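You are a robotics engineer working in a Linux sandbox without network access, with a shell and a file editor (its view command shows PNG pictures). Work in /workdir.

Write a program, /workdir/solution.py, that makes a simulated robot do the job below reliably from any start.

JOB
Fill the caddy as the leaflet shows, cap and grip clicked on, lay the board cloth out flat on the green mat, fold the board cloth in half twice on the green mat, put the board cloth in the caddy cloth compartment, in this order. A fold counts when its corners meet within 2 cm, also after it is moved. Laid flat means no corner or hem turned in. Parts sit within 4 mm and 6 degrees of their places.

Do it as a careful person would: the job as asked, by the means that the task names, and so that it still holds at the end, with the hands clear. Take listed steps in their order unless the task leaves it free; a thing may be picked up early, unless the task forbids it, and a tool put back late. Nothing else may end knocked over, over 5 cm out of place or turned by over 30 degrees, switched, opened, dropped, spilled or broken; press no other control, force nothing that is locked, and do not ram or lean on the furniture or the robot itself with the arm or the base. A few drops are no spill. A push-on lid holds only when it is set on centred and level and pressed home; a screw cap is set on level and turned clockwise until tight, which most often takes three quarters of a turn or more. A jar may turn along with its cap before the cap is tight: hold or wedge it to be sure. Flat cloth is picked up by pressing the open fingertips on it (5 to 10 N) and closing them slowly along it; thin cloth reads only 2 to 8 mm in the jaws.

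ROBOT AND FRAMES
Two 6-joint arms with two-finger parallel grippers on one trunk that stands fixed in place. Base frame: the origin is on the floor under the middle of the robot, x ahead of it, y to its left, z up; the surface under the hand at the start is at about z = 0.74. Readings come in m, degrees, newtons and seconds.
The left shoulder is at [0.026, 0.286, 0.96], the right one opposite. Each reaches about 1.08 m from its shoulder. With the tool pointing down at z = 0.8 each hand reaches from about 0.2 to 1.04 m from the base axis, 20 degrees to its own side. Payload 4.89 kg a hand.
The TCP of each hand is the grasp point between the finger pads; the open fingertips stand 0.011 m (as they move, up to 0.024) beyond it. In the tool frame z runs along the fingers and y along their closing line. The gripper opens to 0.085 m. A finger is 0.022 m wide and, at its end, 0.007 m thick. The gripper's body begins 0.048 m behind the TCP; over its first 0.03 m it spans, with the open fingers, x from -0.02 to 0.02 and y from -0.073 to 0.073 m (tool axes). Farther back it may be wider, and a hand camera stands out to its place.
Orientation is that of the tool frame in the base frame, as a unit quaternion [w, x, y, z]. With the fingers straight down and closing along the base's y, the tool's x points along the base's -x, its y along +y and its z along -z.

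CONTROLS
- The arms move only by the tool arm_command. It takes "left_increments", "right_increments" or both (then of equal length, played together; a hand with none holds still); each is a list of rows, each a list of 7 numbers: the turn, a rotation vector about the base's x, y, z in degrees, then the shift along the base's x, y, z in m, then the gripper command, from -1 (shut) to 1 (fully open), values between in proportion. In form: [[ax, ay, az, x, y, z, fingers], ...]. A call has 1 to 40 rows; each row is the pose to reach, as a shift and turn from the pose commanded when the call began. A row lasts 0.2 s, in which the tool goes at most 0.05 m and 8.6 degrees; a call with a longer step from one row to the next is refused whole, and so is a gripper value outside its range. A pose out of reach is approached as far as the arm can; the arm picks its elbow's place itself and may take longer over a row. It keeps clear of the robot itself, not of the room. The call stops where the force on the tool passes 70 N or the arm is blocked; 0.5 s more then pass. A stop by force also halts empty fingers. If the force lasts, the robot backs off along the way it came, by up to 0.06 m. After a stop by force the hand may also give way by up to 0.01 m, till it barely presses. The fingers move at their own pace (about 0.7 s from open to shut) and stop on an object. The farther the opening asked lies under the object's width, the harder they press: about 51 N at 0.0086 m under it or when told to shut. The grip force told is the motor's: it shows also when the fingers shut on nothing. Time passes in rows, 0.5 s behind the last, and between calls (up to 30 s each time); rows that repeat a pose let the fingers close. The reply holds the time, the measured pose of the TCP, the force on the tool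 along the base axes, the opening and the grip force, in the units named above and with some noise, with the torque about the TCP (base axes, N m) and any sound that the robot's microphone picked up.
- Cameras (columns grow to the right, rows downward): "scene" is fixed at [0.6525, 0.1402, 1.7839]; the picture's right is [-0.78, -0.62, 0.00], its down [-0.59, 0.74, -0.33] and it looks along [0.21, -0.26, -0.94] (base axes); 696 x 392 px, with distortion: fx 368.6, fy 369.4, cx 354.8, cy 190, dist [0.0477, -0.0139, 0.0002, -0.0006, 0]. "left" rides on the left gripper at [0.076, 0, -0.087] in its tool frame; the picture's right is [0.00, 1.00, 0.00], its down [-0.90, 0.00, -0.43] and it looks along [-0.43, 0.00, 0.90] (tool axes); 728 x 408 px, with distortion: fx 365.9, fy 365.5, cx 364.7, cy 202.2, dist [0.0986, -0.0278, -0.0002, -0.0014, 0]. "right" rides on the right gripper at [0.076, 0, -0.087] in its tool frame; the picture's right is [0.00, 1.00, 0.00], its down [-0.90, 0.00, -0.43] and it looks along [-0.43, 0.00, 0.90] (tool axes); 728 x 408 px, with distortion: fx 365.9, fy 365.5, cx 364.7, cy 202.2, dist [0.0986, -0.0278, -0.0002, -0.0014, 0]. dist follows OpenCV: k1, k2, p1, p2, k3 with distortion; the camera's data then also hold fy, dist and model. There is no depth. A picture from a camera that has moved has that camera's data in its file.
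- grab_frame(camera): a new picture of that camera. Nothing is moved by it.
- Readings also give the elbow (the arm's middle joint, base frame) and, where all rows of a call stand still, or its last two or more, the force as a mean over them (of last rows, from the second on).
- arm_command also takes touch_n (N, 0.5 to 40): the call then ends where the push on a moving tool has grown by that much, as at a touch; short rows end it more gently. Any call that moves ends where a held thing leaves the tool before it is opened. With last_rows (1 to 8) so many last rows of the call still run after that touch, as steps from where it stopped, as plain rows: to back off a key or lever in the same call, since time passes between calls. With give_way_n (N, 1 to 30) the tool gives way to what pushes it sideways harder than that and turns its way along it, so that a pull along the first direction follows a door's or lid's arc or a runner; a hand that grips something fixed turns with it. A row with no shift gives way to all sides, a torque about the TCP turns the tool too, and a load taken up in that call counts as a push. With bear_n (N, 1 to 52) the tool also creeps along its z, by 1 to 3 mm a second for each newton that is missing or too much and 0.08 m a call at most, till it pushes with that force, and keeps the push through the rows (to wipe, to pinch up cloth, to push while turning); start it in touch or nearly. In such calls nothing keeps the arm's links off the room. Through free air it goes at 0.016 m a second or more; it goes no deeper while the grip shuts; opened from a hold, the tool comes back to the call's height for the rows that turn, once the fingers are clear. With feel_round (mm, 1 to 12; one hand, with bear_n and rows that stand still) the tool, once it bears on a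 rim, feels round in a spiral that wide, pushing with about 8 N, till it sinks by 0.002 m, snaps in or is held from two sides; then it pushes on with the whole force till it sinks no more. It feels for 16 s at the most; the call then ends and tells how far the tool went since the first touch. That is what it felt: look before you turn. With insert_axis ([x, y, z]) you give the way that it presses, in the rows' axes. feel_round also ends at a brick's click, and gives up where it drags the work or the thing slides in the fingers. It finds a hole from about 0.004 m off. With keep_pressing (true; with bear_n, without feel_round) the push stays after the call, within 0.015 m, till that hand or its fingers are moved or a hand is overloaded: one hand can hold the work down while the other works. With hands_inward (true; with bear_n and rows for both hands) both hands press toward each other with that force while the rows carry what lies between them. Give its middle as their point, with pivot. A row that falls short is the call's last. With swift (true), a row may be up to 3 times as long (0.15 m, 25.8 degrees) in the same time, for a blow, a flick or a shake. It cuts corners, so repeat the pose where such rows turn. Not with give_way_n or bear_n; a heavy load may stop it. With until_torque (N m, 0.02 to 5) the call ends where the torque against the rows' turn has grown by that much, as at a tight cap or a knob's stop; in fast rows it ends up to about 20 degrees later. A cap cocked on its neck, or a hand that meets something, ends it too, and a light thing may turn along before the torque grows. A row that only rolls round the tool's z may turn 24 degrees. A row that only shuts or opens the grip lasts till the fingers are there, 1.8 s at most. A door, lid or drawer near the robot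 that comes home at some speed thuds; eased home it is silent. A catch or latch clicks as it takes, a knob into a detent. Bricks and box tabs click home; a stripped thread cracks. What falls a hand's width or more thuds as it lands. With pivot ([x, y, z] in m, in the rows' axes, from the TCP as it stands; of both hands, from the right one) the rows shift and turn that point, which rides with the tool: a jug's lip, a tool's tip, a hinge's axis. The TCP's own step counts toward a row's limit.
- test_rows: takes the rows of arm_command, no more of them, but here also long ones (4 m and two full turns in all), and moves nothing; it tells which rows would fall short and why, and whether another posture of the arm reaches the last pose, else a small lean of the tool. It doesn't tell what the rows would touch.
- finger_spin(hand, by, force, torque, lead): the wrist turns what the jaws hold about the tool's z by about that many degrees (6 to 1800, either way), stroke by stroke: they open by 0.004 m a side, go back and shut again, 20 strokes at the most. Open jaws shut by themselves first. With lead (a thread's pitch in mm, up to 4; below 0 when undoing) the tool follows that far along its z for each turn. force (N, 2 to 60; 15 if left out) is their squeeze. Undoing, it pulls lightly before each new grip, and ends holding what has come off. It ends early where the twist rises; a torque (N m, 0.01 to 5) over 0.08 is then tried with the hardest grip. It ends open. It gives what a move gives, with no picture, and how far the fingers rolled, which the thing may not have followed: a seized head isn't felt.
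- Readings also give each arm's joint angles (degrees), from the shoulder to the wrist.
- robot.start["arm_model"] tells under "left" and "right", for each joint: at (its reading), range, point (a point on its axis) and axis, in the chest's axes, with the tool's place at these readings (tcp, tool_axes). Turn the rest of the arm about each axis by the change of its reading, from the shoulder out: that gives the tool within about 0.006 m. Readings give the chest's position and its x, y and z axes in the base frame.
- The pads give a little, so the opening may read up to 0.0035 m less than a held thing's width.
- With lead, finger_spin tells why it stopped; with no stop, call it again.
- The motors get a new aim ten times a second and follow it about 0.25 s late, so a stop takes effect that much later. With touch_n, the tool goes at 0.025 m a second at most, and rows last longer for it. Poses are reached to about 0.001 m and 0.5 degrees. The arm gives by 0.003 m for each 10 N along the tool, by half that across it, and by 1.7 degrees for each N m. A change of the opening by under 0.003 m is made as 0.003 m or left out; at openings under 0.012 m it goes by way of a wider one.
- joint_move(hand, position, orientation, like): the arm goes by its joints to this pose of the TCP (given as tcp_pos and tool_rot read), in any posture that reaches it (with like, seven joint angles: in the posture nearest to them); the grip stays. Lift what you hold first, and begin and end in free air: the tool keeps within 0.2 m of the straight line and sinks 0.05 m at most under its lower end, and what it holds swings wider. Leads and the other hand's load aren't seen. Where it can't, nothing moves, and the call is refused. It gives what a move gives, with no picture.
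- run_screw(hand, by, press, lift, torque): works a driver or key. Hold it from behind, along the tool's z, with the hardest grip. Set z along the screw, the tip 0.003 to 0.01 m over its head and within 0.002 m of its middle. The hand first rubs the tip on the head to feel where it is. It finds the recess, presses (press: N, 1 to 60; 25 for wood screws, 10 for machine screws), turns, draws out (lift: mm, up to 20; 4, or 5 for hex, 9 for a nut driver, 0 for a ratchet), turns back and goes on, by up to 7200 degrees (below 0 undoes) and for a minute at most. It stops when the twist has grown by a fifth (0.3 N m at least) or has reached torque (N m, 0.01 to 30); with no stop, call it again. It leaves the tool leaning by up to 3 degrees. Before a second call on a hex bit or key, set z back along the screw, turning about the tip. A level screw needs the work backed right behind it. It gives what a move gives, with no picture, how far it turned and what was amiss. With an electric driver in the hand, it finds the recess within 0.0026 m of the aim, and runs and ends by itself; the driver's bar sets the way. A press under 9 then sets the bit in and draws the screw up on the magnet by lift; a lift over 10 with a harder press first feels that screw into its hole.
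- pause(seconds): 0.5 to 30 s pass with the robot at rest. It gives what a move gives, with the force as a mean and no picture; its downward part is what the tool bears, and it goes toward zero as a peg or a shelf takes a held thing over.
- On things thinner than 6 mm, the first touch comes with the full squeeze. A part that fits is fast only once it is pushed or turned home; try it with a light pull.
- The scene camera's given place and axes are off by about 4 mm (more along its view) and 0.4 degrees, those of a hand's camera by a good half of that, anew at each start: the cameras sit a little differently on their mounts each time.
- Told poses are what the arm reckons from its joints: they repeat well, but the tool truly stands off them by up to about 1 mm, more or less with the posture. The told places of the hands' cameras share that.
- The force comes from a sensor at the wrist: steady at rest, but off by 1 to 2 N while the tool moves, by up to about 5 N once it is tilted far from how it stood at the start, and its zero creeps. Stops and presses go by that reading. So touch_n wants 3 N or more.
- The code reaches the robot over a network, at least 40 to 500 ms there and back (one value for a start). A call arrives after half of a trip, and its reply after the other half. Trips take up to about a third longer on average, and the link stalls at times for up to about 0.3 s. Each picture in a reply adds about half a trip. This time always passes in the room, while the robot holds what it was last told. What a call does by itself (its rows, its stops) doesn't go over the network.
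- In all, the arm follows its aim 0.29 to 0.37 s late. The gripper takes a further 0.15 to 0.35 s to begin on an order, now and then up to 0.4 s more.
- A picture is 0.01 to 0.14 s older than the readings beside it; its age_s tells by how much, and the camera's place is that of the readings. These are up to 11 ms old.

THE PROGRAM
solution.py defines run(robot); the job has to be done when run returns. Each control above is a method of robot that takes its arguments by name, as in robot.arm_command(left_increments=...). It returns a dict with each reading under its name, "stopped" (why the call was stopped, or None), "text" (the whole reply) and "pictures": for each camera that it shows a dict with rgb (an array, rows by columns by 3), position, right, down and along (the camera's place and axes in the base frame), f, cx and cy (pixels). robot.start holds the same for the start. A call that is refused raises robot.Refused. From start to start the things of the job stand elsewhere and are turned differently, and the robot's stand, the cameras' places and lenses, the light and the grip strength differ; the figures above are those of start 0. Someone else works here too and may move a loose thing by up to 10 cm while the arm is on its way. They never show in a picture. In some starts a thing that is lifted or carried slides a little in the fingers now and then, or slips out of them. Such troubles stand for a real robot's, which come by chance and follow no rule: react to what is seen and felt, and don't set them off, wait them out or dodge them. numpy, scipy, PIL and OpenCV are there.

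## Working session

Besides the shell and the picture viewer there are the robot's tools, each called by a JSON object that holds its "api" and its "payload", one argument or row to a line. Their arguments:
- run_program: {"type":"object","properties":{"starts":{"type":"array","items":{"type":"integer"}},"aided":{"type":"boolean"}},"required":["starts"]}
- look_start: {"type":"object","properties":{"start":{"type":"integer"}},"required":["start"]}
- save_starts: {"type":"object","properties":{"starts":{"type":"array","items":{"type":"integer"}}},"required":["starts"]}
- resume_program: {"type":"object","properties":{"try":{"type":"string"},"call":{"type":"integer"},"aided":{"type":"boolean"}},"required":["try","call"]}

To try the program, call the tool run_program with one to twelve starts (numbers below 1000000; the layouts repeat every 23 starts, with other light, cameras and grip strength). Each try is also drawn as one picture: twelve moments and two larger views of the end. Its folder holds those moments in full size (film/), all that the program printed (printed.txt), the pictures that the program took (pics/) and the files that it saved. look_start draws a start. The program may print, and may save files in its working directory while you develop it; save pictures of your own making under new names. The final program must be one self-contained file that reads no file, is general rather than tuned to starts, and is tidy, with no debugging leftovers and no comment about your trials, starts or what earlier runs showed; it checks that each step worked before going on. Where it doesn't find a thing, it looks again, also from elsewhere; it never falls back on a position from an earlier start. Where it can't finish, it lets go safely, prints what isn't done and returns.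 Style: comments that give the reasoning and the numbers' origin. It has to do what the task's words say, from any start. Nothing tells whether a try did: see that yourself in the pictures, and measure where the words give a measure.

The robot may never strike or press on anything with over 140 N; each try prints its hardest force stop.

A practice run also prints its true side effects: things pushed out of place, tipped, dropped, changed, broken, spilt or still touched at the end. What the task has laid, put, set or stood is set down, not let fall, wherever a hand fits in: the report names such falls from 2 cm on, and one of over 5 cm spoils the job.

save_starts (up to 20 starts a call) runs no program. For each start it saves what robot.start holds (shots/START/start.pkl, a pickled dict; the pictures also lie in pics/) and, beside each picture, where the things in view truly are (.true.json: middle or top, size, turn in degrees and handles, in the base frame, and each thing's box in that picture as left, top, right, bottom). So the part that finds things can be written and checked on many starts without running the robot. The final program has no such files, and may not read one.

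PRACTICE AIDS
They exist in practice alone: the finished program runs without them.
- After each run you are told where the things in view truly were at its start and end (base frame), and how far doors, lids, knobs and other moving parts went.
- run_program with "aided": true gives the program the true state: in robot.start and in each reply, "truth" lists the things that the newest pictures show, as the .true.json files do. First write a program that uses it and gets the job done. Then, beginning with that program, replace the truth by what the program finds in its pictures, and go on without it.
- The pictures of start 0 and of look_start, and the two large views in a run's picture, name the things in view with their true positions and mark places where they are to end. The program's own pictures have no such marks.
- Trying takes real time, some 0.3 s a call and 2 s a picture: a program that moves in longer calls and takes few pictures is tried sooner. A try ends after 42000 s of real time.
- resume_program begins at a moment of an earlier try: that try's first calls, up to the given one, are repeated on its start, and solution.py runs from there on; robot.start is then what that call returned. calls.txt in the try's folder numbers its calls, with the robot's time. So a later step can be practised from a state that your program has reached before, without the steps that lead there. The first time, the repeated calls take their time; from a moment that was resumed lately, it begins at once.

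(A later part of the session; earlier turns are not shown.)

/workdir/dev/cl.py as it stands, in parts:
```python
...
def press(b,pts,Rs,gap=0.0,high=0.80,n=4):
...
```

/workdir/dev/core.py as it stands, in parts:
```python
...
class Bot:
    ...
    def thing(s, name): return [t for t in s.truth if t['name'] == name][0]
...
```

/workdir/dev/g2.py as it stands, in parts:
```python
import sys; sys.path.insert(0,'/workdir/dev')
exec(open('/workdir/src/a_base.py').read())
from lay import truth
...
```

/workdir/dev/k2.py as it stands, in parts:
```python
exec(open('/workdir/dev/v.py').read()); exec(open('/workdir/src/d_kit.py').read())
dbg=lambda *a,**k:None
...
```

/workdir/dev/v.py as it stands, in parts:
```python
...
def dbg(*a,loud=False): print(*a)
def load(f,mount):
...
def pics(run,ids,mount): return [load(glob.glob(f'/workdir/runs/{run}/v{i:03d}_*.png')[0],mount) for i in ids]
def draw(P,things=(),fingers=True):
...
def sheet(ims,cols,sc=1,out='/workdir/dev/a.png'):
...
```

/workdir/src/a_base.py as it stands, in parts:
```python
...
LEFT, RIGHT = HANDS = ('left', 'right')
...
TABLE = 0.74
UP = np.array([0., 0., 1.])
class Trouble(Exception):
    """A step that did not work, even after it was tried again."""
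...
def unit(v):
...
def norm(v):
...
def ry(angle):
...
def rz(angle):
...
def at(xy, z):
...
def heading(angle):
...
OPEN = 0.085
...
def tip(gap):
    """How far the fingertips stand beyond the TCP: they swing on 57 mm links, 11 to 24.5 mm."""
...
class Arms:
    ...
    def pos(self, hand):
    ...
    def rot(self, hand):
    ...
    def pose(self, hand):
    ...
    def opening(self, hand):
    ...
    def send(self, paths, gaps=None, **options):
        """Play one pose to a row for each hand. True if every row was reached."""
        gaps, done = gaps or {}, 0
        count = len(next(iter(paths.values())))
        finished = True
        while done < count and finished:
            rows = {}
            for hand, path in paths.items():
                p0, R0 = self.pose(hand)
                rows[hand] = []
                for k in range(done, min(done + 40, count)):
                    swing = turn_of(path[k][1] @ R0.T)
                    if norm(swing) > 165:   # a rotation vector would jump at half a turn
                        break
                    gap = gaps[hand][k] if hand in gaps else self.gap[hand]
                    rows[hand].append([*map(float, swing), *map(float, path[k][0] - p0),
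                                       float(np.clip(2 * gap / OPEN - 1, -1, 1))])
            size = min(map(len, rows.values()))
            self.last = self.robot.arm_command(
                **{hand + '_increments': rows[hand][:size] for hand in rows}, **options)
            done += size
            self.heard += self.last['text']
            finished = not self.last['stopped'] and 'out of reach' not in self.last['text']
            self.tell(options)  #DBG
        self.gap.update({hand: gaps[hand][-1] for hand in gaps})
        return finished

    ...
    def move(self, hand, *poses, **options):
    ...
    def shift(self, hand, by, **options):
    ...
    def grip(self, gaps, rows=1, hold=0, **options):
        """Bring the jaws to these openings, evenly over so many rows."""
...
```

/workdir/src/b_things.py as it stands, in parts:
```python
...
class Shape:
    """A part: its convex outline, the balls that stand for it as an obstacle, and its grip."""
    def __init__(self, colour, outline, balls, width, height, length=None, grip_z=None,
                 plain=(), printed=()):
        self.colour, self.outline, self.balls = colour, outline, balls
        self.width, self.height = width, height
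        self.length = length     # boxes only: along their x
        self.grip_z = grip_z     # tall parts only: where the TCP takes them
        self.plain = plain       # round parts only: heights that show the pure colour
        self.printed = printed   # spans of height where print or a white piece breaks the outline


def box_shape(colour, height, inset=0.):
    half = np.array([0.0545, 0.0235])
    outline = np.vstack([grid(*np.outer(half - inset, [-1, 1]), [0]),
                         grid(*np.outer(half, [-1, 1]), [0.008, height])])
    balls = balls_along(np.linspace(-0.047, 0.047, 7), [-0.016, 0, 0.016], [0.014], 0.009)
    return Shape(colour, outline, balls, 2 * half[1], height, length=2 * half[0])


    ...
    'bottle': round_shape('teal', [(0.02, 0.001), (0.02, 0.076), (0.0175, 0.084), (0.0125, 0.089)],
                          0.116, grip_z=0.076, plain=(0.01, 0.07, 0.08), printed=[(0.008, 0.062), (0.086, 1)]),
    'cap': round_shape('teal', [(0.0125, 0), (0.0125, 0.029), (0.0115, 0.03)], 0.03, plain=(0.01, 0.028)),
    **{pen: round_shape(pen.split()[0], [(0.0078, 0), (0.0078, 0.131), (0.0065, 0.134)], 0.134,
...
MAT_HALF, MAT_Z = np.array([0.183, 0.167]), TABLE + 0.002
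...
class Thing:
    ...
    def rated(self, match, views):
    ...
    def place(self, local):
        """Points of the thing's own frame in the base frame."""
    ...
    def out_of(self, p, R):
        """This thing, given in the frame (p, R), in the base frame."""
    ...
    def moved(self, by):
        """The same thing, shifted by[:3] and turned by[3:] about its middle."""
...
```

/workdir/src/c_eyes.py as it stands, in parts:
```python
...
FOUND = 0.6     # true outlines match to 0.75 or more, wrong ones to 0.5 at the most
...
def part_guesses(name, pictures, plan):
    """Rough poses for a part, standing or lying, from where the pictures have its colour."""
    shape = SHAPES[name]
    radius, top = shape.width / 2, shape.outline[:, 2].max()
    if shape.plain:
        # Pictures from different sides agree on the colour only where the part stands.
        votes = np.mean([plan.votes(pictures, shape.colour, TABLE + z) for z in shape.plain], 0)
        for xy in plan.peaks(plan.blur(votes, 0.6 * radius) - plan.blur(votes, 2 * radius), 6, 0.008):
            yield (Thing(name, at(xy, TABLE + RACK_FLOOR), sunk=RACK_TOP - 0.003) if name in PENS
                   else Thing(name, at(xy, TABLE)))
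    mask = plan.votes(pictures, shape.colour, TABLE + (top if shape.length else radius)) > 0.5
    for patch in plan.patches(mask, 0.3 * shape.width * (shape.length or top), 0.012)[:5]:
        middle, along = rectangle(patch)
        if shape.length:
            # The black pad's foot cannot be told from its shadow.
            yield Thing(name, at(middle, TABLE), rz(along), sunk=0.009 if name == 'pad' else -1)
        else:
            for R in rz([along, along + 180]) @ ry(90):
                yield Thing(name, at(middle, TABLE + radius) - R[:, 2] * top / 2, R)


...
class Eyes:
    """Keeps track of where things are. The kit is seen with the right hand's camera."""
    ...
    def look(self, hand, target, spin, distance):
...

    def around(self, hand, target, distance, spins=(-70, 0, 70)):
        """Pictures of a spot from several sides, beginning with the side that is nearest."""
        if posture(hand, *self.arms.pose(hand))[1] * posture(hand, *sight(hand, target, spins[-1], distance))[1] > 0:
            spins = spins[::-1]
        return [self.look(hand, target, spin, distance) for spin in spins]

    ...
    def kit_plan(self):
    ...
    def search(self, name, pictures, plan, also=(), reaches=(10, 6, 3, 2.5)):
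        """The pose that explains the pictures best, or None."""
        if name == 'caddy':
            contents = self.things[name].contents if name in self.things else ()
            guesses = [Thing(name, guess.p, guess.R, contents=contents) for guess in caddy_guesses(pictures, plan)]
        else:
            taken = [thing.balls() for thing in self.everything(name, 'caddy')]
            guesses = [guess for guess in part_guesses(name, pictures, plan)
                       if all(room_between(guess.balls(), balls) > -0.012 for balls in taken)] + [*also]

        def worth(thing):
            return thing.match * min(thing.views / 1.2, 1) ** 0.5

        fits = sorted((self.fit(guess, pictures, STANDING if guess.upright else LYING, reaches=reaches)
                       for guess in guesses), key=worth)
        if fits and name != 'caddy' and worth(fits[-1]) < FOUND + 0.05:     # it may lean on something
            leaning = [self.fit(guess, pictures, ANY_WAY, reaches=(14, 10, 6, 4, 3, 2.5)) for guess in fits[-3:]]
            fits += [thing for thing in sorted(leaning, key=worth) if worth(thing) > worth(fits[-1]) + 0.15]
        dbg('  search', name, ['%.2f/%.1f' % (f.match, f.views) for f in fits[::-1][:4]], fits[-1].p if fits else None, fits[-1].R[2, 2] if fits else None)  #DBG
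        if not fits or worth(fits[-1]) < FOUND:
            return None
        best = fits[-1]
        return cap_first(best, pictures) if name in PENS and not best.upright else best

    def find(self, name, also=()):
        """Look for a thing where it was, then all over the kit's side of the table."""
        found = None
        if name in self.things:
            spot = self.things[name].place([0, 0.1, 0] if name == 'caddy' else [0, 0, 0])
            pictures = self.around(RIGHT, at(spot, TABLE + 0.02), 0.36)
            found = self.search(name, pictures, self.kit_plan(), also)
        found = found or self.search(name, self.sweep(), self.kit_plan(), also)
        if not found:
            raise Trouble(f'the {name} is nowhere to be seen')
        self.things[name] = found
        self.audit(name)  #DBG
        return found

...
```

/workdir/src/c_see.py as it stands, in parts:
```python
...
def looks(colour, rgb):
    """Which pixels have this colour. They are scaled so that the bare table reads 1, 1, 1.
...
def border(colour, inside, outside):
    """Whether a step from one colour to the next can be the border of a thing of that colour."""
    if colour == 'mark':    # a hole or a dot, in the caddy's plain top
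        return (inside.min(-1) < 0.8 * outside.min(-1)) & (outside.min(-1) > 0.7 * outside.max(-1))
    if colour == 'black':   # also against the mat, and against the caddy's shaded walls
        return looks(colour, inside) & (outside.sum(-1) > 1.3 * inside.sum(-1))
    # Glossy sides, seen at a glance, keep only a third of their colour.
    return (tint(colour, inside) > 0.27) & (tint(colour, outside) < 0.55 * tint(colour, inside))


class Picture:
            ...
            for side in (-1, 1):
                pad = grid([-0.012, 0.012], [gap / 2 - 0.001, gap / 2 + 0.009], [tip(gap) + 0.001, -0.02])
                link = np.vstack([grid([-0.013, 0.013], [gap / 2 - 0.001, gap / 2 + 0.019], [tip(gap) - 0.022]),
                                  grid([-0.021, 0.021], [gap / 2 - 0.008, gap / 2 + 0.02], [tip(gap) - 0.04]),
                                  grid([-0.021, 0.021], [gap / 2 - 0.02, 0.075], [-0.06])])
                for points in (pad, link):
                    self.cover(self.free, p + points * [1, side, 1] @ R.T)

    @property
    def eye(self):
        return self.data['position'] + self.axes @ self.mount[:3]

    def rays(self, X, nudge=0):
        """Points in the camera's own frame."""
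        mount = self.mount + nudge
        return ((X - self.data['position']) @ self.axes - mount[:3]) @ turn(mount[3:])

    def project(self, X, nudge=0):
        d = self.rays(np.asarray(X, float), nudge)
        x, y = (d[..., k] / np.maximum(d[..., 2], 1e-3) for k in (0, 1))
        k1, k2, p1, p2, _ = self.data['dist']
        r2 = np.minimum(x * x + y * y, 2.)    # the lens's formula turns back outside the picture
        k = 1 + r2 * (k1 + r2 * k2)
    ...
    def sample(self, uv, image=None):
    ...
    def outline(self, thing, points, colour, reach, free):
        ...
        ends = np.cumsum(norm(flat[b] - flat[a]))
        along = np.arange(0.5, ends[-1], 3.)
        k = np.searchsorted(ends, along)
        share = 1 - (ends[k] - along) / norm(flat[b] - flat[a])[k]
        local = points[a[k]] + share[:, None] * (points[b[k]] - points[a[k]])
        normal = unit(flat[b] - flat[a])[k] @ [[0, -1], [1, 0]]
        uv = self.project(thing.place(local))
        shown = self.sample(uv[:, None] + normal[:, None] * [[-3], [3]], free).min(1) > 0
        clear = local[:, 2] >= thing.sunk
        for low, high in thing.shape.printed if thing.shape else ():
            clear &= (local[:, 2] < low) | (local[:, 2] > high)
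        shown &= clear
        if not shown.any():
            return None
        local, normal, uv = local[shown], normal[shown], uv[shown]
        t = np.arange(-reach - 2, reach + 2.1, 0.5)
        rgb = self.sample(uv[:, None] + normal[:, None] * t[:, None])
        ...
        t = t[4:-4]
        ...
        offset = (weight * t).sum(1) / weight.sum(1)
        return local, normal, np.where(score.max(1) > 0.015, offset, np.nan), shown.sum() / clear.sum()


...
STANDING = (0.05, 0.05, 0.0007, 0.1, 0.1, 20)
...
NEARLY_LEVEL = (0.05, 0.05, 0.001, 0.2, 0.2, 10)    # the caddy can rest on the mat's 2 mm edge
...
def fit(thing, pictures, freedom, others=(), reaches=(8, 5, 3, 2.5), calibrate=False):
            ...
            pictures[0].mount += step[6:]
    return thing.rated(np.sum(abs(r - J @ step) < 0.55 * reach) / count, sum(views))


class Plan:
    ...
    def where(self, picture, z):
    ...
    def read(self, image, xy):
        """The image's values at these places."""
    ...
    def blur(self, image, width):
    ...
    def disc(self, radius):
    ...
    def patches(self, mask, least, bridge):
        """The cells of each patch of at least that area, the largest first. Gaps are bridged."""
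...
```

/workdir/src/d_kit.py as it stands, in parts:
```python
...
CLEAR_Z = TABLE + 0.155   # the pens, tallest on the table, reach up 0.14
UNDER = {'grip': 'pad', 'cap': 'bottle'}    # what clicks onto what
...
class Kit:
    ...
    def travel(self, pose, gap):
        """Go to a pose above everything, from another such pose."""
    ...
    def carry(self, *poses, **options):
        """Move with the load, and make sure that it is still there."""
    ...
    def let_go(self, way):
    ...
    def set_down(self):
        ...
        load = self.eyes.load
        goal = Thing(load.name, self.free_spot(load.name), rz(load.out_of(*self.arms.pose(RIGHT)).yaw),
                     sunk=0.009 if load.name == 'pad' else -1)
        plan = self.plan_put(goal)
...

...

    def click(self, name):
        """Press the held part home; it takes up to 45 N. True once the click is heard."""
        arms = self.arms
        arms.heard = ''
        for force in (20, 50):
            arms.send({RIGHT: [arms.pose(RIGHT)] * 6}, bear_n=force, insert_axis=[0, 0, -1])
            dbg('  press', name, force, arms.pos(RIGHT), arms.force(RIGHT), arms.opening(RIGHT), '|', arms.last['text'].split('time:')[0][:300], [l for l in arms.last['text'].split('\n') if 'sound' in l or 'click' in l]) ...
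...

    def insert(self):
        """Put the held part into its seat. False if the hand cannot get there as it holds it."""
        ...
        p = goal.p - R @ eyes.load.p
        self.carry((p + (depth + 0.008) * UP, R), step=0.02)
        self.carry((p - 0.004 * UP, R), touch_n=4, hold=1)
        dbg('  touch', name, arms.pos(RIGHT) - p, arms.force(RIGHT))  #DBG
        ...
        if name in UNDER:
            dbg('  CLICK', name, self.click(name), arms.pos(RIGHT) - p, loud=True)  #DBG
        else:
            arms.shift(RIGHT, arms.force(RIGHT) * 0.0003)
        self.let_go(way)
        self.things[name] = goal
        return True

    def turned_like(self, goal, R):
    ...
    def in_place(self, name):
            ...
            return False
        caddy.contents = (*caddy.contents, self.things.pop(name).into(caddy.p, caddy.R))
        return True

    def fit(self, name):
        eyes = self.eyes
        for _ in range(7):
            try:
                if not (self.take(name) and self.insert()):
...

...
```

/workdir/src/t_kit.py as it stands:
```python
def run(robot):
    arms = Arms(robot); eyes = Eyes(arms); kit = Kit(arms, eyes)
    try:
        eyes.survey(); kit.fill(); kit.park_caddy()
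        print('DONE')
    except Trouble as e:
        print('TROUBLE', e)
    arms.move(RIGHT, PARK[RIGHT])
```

View /workdir/dev/a.png

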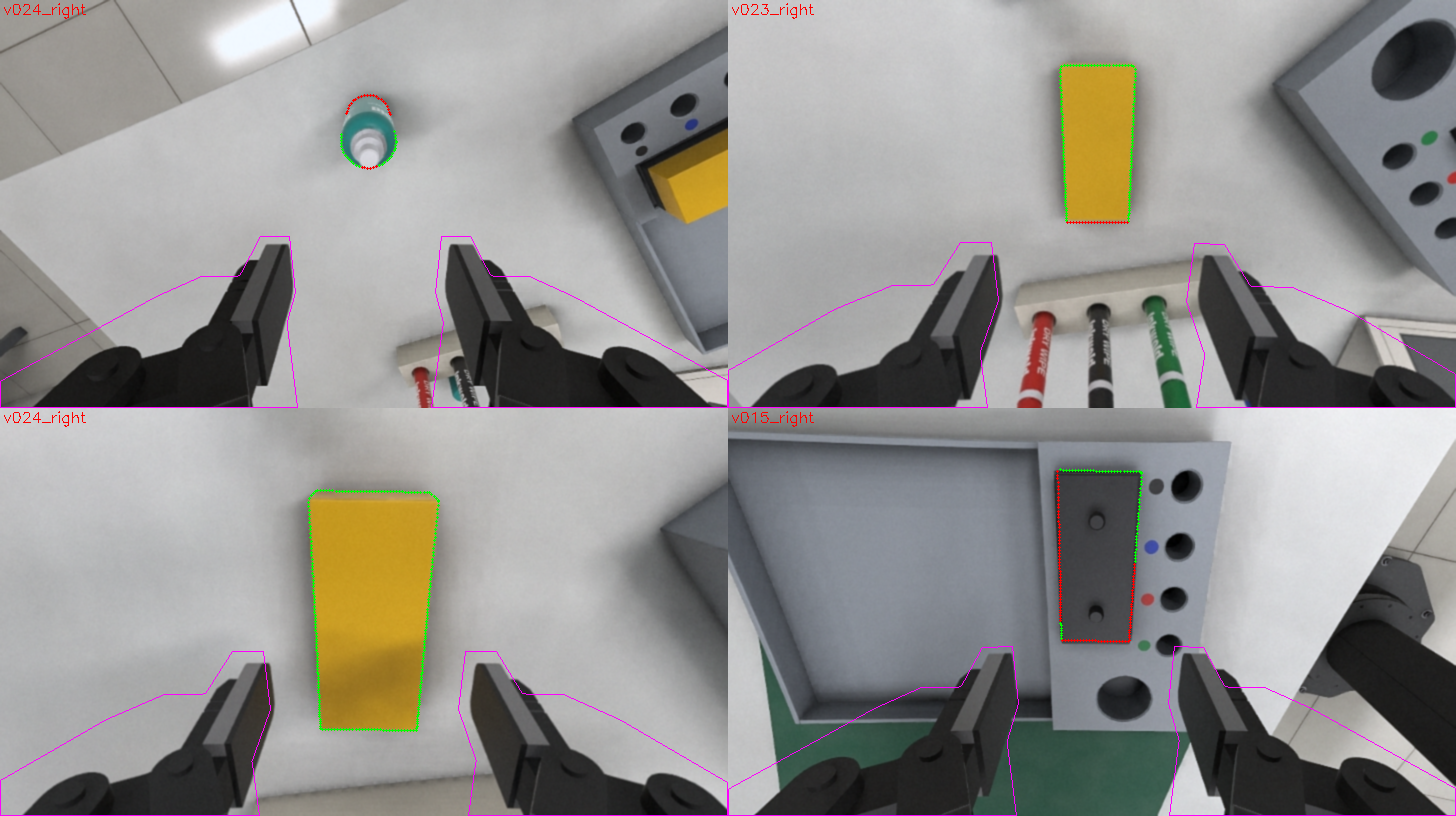

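```bash
cd /workdir && python3 - <<'E'
import re
def sub(f,a,b,n=1):
    s=open(f).read(); assert s.count(a)>=1,(f,a); open(f,'w').write(s.replace(a,b) if n==0 else s.replace(a,b,n))
B='src/b_things.py'; C='src/c_see.py'; E_='src/c_eyes.py'; D='src/d_kit.py'
sub(B,"""                 plain=(), printed=()):""","""                 plain=(), printed=(), foot=-1.):""")
sub(B,"""        self.printed = printed   # spans of height where print or a white piece breaks the outline
""","""        self.printed = printed   # spans of height where print or a white piece breaks the outline
        self.foot = foot         # seen from above, the outline below this is lost in glare and shadow
""")
sub(B,"return Shape(colour, outline, balls, 2 * half[1], height, length=2 * half[0])","return Shape(colour, outline, balls, 2 * half[1], height, length=2 * half[0], foot=height - 0.005)")
sub(B,"0.116, grip_z=0.076, plain=(0.01, 0.07, 0.08), printed=[(0.008, 0.062), (0.086, 1)]),","0.116, grip_z=0.076, plain=(0.01, 0.07, 0.08),\n                          printed=[(0.008, 0.062), (0.086, 1)], foot=0.01),")
sub(C,"""        return looks(colour, inside) & (outside.sum(-1) > 1.3 * inside.sum(-1))""","""        return (looks('ink', inside) & (inside.min(-1) > 0.7 * inside.max(-1))
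                & ((outside.sum(-1) > 1.3 * inside.sum(-1)) | looks('mat', outside)))""")
sub(C,"""        clear = local[:, 2] >= thing.sunk
""","""        clear = local[:, 2] >= max(thing.sunk, thing.shape.foot if thing.shape and thing.R[2, 2] > 0.7 else -1)
""")
sub(C,"""        return local, normal, np.where(score.max(1) > 0.015, offset, np.nan), shown.sum() / clear.sum()""",
"""        found = score.max(1) > 0.015
        if colour == 'black':   # a line of shadow is dark as well, but only for a pixel or two
            found &= border(colour, *self.sample(uv[:, None] + normal[:, None] * (offset[:, None] + [-6, 2])[..., None]).swapaxes(0, 1))
        return local, normal, np.where(found, offset, np.nan), shown.sum() / clear.sum()""")
sub(E_,"""    for patch in plan.patches(mask, 0.3 * shape.width * (shape.length or top), 0.012)[:5]:""","""    if shape.length:    # thin dark walls and shadows must not be taken for a piece of it
        mask = cv2.morphologyEx(np.uint8(mask), cv2.MORPH_OPEN, plan.disc(0.012))
    for patch in plan.patches(mask, 0.3 * shape.width * (shape.length or top), 0.012)[:5]:""")
sub(E_,"""            # The black pad's foot cannot be told from its shadow.
            yield Thing(name, at(middle, TABLE), rz(along), sunk=0.009 if name == 'pad' else -1)""","""            yield Thing(name, at(middle, TABLE), rz(along))""")
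sub(D,"""rz(load.out_of(*self.arms.pose(RIGHT)).yaw),
                     sunk=0.009 if load.name == 'pad' else -1)""","""rz(load.out_of(*self.arms.pose(RIGHT)).yaw))""")
E
cat > dev/w2.py <<'E'
exec(open('/workdir/dev/v.py').read())
class A: truth=None
def tr(P,key):
    return [t for t in P.data['truth'] if t['name'].endswith(key)][0]
ims=[]
P=pics('043_start5',[24],np.zeros(6))[0]; t=tr(P,'bottle'); th=fit(Thing('bottle',at(t['centre'],TABLE)),[P],STANDING); print(th.match,th.views); ims.append(draw(P,[th]))
P=pics('043_start5',[15],np.zeros(6))[0]; t=tr(P,'pad'); th=fit(Thing('pad',at(t['centre'],t['centre'][2]-0.0115),rz(t['yaw']),sunk=0.007),[P],STANDING); print(th.match,th.views,th.p-t['centre']); ims.append(draw(P,[th]))
e=Eyes(A()); e.mat=Thing('mat',[0.835,0.108,MAT_Z]); e.things['caddy']=Thing('caddy',[0.75,-0.099,0.741],rz(-70))
for ids in ([14,15,16],[21,22,23,24,25,26]):
    Ps=pics('043_start22',ids,np.zeros(6)); t0=time.time()
    th=e.search('pad',Ps,e.kit_plan(),[Thing('pad',[0.8132,-0.0439,0.7741],rz(-70),sunk=0.007)]); print(time.time()-t0)
    if th: print(th.middle,th.yaw,np.degrees(np.arccos(th.R[2,2]))); ims+= [draw(P,[th]) for P in Ps[-2:]]
sheet(ims,2,0.8)
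E
python3 dev/w2.py
```

```text
1.0 0.6
0.4626865671641791 1.0 [-0.0011 -0.0015 -0.0113]
  search pad ['0.45/3.0', '0.08/1.3'] [ 0.6895 -0.2633  0.7398] 0.999999998048776
0.07726120948791504
  search pad ['0.61/2.4', '0.32/2.4', '0.12/2.6', '0.08/2.9'] [ 0.693  -0.2559  0.7624] 0.9296179752168124
0.14829516410827637
[ 0.6944 -0.2581  0.7689] -64.37285377357028 21.624657577219153
```

View /workdir/dev/a.png

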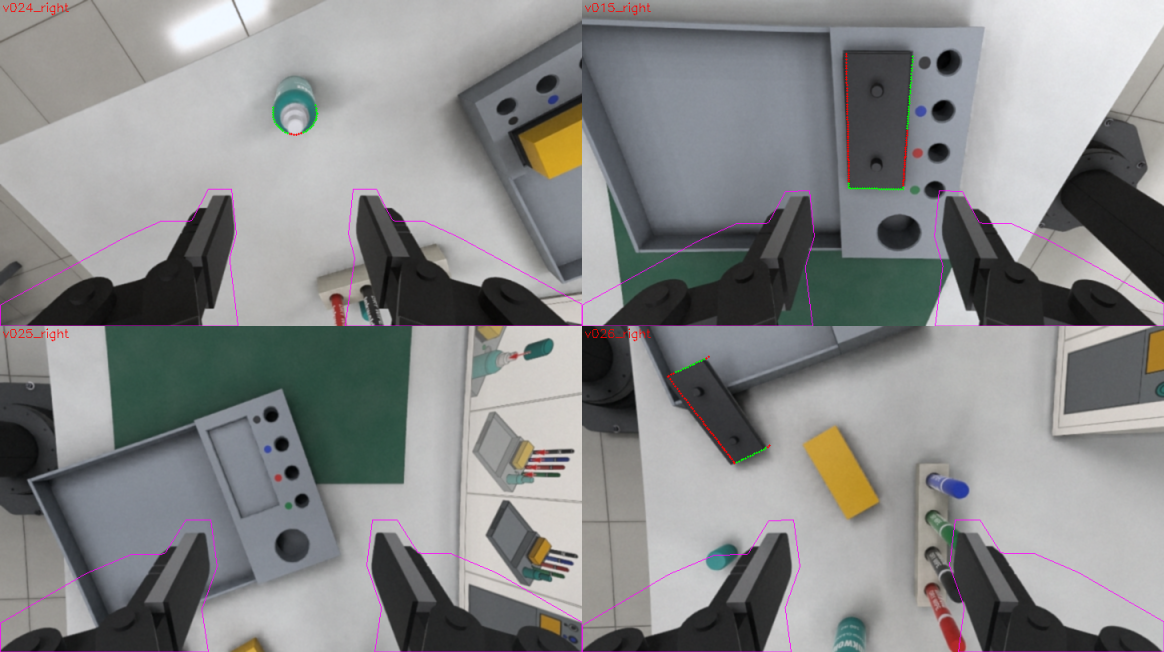

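```bash
cd /workdir && cat > dev/sub.py <<'E'
def sub(f,a,b,n=1):
    f='/workdir/src/'+f
    s=open(f).read(); assert s.count(a)>=1,(f,a); assert n==0 or s.count(a)==1,('many',f,a); open(f,'w').write(s.replace(a,b))
E
python3 - <<'E'
exec(open('/workdir/dev/sub.py').read())
C='c_see.py'; E_='c_eyes.py'; D='d_kit.py'
sub(C,"""    return thing.rated(np.sum(abs(r - J @ step) < 0.55 * reach) / count, sum(views))""",
"""    # Shadows and the gap round a seated part add some 0.7 mm to the picture's own blur.
    slack = 0.55 * reach + 0.0007 * pictures[-1].data['f'] / norm(thing.p - pictures[-1].eye)
    return thing.rated(np.sum(abs(r - J @ step) < slack) / count, sum(views))""")
sub(E_,"""            leaning = [self.fit(guess, pictures, ANY_WAY, reaches=(14, 10, 6, 4, 3, 2.5)) for guess in fits[-3:]]
""","""            # On the caddy's wall, that lifts its middle by 0.02 and tips it by 20 degrees.
            leaning = [self.fit(guess.moved(np.array([0, 0, 0.02 * abs(way), *(20 * way * guess.across)])),
                                pictures, ANY_WAY, reaches=(14, 10, 6, 4, 3, 2.5))
                       for guess in fits[-3:] for way in (0, -1, 1)]
""")
sub('b_things.py',"""    @property
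    def middle(self):""","""    @property
    def across(self):
        \"\"\"The level axis at right angles to its length.\"\"\"
        return unit(np.cross(UP, self.R[:, 0 if self.shape.length else 2]))

    @property
    def middle(self):""")
s=open('/workdir/src/'+D).read()
a=s.index("    def click(self, name):"); b=s.index("    def insert(self):")
s=s[:a]+'''    def press(self):
        """Bear straight down, harder and harder, until a snap is heard; it may take 45 N."""
        arms = self.arms
        for force in (20, 36, 52):
            if not self.snapped():
                arms.send({RIGHT: [arms.pose(RIGHT)] * 6}, bear_n=force, insert_axis=[0, 0, -1])
                dbg('  press', force, arms.pos(RIGHT), arms.force(RIGHT), arms.opening(RIGHT))  #DBG

    def snapped(self):
        """A part snaps as it goes home, and pops if it is pulled off again."""
        return self.arms.heard.rfind('snap') > self.arms.heard.rfind('pop')

    def press_on_top(self, name):
        """Press a part home with the shut fingertips, for want of a snap while it was held."""
        arms, part = self.arms, self.things[name]
        R = arms.rot(RIGHT)
        p = part.place([0, 0, part.shape.height]) - tip(0) * R[:, 2]
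        self.travel((at(p, max(p[2] + 0.03, arms.pos(RIGHT)[2])), R), 0)
        arms.move(RIGHT, (p + 0.015 * UP, R))
        arms.move(RIGHT, (p - 0.006 * UP, R), touch_n=6)
        self.press()
        arms.travel(RIGHT, (at(p, CLEAR_Z + 0.03), R))
        arms.grip({RIGHT: OPEN})

'''+s[b:]
open('/workdir/src/'+D,'w').write(s)
sub(D,"""        self.carry((p + (depth + 0.008) * UP, R), step=0.02)
""","""        arms.heard = ''
        self.carry((p + (depth + 0.008) * UP, R), step=0.02)
""")
sub(D,"""            dbg('  CLICK', name, self.click(name), arms.pos(RIGHT) - p, loud=True)  #DBG
        else:
            arms.shift(RIGHT, arms.force(RIGHT) * 0.0003)
        self.let_go(way)
        self.things[name] = goal
        return True
""","""            arms.grip({RIGHT: 0}, hold=1)   # the hardest grip, or the jaws slide down the part
            self.press()
            dbg('  CLICK', name, self.snapped(), arms.pos(RIGHT) - p, loud=not self.snapped())  #DBG
        else:
            arms.shift(RIGHT, arms.force(RIGHT) * 0.0003)   # the arm gives 0.3 mm a newton
        self.let_go(way)
        self.things[name] = goal
        return True
""")
sub(D,"""        caddy.contents = (*caddy.contents""","""        if name in UNDER and not self.snapped():
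            dbg('NO SNAP', name, loud=True)  #DBG
            self.press_on_top(name)
            if not self.snapped():
                raise Trouble(f'the {name} does not click on')
        caddy.contents = (*caddy.contents""")
sub(D,"""        eyes = self.eyes
        for _ in range(7):""","""        eyes = self.eyes
        self.arms.heard = ''
        for _ in range(7):""")
sub('a_base.py',"""self.heard += self.last['text']""","""self.heard += ''.join(line for line in self.last['text'].splitlines() if 'heard' in line)""")
E
python3 dev/w2.py; cat dev/v8.py | head -40
```

```text
1.0 0.6
0.8134328358208955 1.0 [-0.0011 -0.0015 -0.0113]
  search pad ['0.66/3.0', '0.11/1.3'] [ 0.6895 -0.2633  0.7398] 0.999999998048776
0.04451322555541992
[ 0.6895 -0.2633  0.7468] -61.411634523285755 0.0035792430509451094
  search pad ['0.64/2.4', '0.63/2.4', '0.55/2.0', '0.38/2.4'] [ 0.693  -0.2559  0.7624] 0.9296179752168124
0.27583932876586914
[ 0.6944 -0.2581  0.7689] -64.37285377357028 21.624657577219153
exec(open('/workdir/dev/v.py').read())
NAMES = {'kit caddy': 'caddy', 'eraser pad': 'pad', 'eraser grip': 'grip', 'cleaner bottle': 'bottle', 'spray cap': 'cap'}
ims=[]
V=len(sys.argv)>1
if not V: dbg=lambda *a,**k:None
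for s in [int(a) for a in sys.argv[1:]] or (1,2,3,5,6,8,9,11,13,16,21):
    run='042_start%d'%s
    class A: go=lambda *a,**k:None
    e=Eyes(A()); P=pics(run,range(2,11),e.mounts[RIGHT]); S=pics(run,[1],e.mounts['scene'])[0]
    T={t['name']:t for p in P+[S] for t in p.data['truth']}; y0=T['green mat']['top'][1]
    e.snap=lambda c:S; e.sweep=lambda:P[:6]; e.around=lambda *a:P[6:]
    t=time.time(); e.survey()
    tr={NAMES[n]:t for n,t in T.items() if n in NAMES}
    for k,n in enumerate(['blue','green','black','red']): tr[n+' pen']=dict(centre=[0.945,y0-0.444-0.046*k],yaw=0)
    print(s,'%.1fs'%(time.time()-t),'mat',((e.mat.p-T['green mat']['top'])*1000).round()[:2],round(e.mat.yaw,1),round(e.mat.match,2),[d[:2] for d in e.dots])
    print('    ',*['%s %.1f/%.2f'%(n[:3],norm(th.p[:2]-tr[n]['centre'][:2])*1000,th.match)+('/%.1f'%wrap(th.yaw-tr[n]['yaw'],180) if n in('pad','grip','caddy') else '')+('' if th.upright else '!!') for n,th in e.things.items()])
    im=draw(S); [cv2.circle(im,tuple(S.project(b[:3]).round().astype(int).tolist()),2,(0,0,255),-1) for b in e.fixed]; ims.append(im)
sheet(ims,3,0.8)
```

```bash
cd /workdir && cat > dev/w3.py <<'E'
exec(open('/workdir/dev/v.py').read())
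ims=[]
mount=np.zeros(6)
Ps=pics('043_start22',range(2,11),mount)
c=fit(Thing('caddy',[0.828,-0.1,0.741],rz(-70)),Ps,NEARLY_LEVEL,reaches=(8,5,3,2.5,2.5),calibrate=True); print(mount,c.match)
for ids in ([14,15,16],[21,22,23,24,25,26]):
    Ps=pics('043_start22',ids,mount)
    for tl in (-19,19):
        g=Thing('pad',[0,0,0],rz(117)@ry(tl)); g.p=np.array([0.691,-0.261,0.769])-g.R[:,2]*0.0115
        th=fit(g,Ps,ANY_WAY,reaches=(14,10,6,4,3,2.5)); print(ids,tl,th.match,th.views,th.place([0,0,0.0115]),th.R[:,2])
        if th.match>0.6 and ids[0]==14: ims+=[draw(P,[th]) for P in Ps]
sheet(ims,2,1)
E
python3 dev/w3.py
```

```text
[-0.0001 -0.0006  0.0024  0.1041  0.3497 -0.1441] 1.0
[14, 15, 16] -19 0.9032258064516129 3.0 [ 0.6922 -0.2623  0.7676] [ 0.1222 -0.3207  0.9393]
[14, 15, 16] 19 0.6227272727272727 3.0 [ 0.687  -0.254   0.7678] [-0.132   0.223   0.9658]
[21, 22, 23, 24, 25, 26] -19 0.8838709677419355 2.3684210526315788 [ 0.6922 -0.2612  0.7698] [ 0.146  -0.3139  0.9381]
[21, 22, 23, 24, 25, 26] 19 0.8709677419354839 2.3684210526315788 [ 0.692  -0.2612  0.7695] [ 0.1397 -0.306   0.9417]
```

View /workdir/dev/a.png

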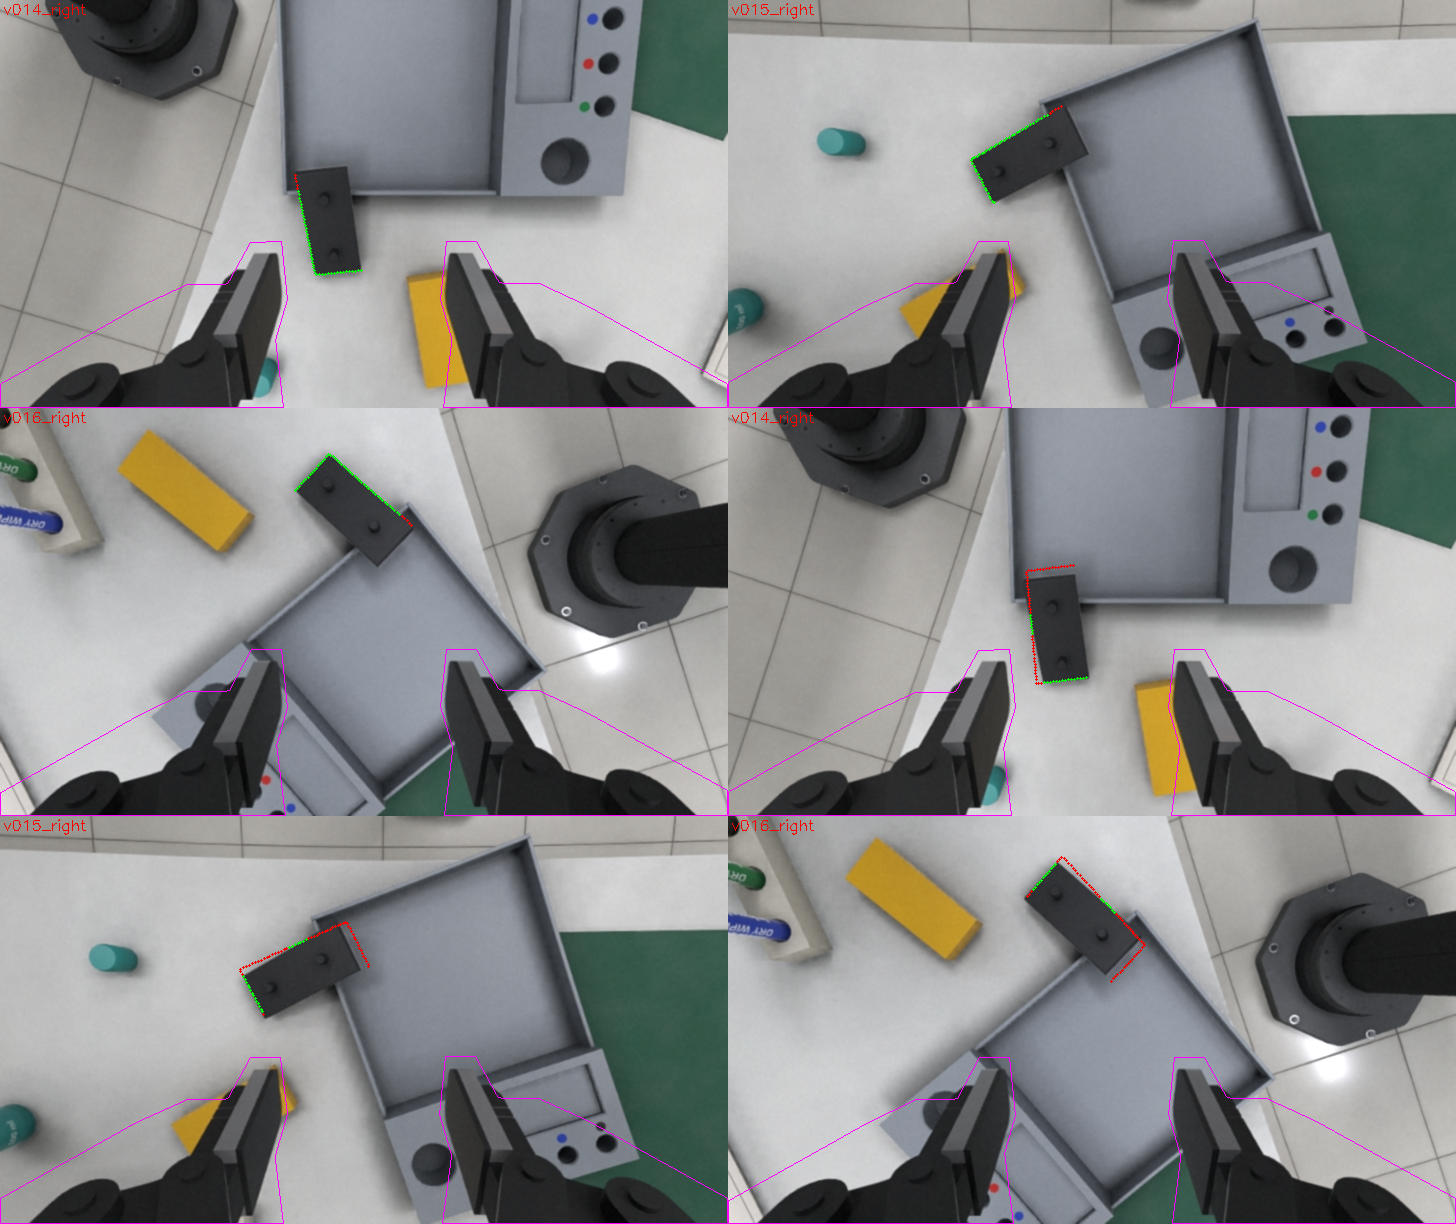

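```bash
cd /workdir && python3 - <<'E'
exec(open('/workdir/dev/sub.py').read())
C='c_see.py'; E_='c_eyes.py'; D='d_kit.py'
sub(C,"thing.R[2, 2] > 0.7 else -1)","thing.R[2, 2] > 0.99 else -1)")
sub(E_,"worth(fits[-1]) < FOUND + 0.05:","worth(fits[-1]) < 0.8:")
sub(E_,"worth(fits[-1]) + 0.15]","worth(fits[-1]) + 0.12]")
sub(E_,"def around(self, hand, target, distance, spins=(-70, 0, 70)):","def around(self, hand, target, distance, spins=(-70, 0, 70), aside=0.):")
sub(E_,"return [self.look(hand, target, spin, distance) for spin in spins]","return [self.look(hand, target + at(aside * heading(spin), 0), spin, distance) for spin in spins]")
sub(E_,"pictures = self.around(RIGHT, at(spot, TABLE + 0.02), 0.36)","pictures = self.around(RIGHT, at(spot, TABLE + 0.02), 0.36, aside=0.06)")
E
python3 dev/v8.py; dev/build.sh a_base.py z_dbg.py b_things.py c_see.py c_eyes.py d_kit.py t_kit.py
```

```text
1 2.2s mat [-6.  1.] -0.1 0.77 ['bl', 'bl', 're', 'gr']
     cad 0.7/1.00/0.0 gri 0.3/1.00/0.5 blu 0.4/1.00 red 0.1/0.98 gre 0.4/0.97 pad 0.9/0.97/-0.3 bot 0.3/1.00 bla 0.0/1.00 cap 0.2/0.98
2 2.4s mat [-7.  4.] 0.4 0.78 ['bl', 'bl', 're', 'gr']
     cad 0.3/1.00/-0.2 gri 1.2/1.00/0.4 blu 1.4/1.00 red 1.6/0.92 gre 1.6/1.00 pad 1.1/0.99/0.1 bot 4.7/1.00 bla 1.2/1.00 cap 2.3/1.00
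3 2.2s mat [9. 5.] 0.2 0.72 ['bl', 'bl', 're', 'gr']
     cad 0.4/1.00/0.1 gri 0.4/1.00/-0.2 blu 0.6/1.00 red 0.1/0.98 gre 0.6/1.00 pad 0.4/0.99/-0.6 bot 0.6/1.00 bla 0.3/0.98 cap 1.0/1.00
5 2.2s mat [-11.   7.] 0.1 0.64 ['bl', 'bl', 're', 'gr']
     cad 0.2/1.00/0.3 gri 0.1/0.99/0.3 blu 0.4/0.97 red 0.6/0.97 gre 0.3/1.00 pad 0.5/0.98/0.3 bot 0.8/1.00 bla 0.3/0.95 cap 0.1/1.00
6 2.3s mat [ 2. -3.] 0.1 0.7 ['bl', 'bl', 're', 'gr']
     cad 1.0/1.00/-0.1 gri 1.8/1.00/-0.1 blu 0.7/1.00 red 1.2/0.97 gre 0.8/1.00 pad 2.5/0.98/-0.0 bot 4.9/1.00 bla 0.9/0.98 cap 1.4/1.00
8 1.9s mat [7. 3.] 0.1 0.41 ['bl', 'bl', 're', 'gr']
     cad 1.1/1.00/0.2 gri 1.3/1.00/0.3 blu 0.1/1.00 red 0.5/0.98 gre 0.3/1.00 pad 0.9/1.00/0.2 bot 0.6/1.00 bla 0.5/1.00 cap 0.9/1.00
9 2.2s mat [-1.  8.] 0.0 0.98 ['bl', 'bl', 're', 'gr']
     cad 0.8/1.00/0.5 gri 0.5/1.00/-0.2 blu 0.6/1.00 red 0.5/0.98 gre 0.5/1.00 pad 1.4/1.00/-0.4 bot 0.5/1.00 bla 0.4/0.97 cap 0.3/0.99
11 2.4s mat [-1.  6.] -0.1 0.61 ['bl', 'bl', 're', 'gr']
     cad 0.8/1.00/0.3 gri 3.6/1.00/-0.2 blu 1.8/0.97 red 1.8/1.00 gre 2.1/1.00 pad 1.0/0.98/0.3 bot 0.4/1.00 bla 3.2/0.98 cap 0.6/1.00
13 2.5s mat [ 5. -1.] -0.5 0.65 ['bl', 'bl', 're', 'gr']
     cad 0.4/1.00/0.0 gri 0.4/1.00/-0.2 blu 0.8/1.00 red 0.6/0.98 gre 1.0/1.00 pad 0.8/0.99/-0.3 bot 0.9/1.00 bla 0.7/0.97 cap 1.1/1.00
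16 2.3s mat [ 4. -7.] 0.0 0.72 ['bl', 'bl', 're', 'gr']
     cad 1.5/1.00/-0.3 gri 1.3/1.00/0.0 blu 1.3/0.98 red 1.1/0.98 gre 1.4/1.00 pad 1.8/0.98/0.3 bot 1.7/1.00 bla 1.3/0.97 cap 0.9/1.00
21 2.4s mat [5. 0.] -0.2 0.51 ['bl', 'bl', 're', 'gr']
     cad 0.8/1.00/-0.4 gri 0.4/1.00/-0.0 blu 0.6/0.97 red 0.2/1.00 gre 0.7/1.00 pad 0.3/0.99/0.4 bot 4.9/0.99 bla 0.2/0.97 cap 0.7/0.99
1401 ../solution.py
```

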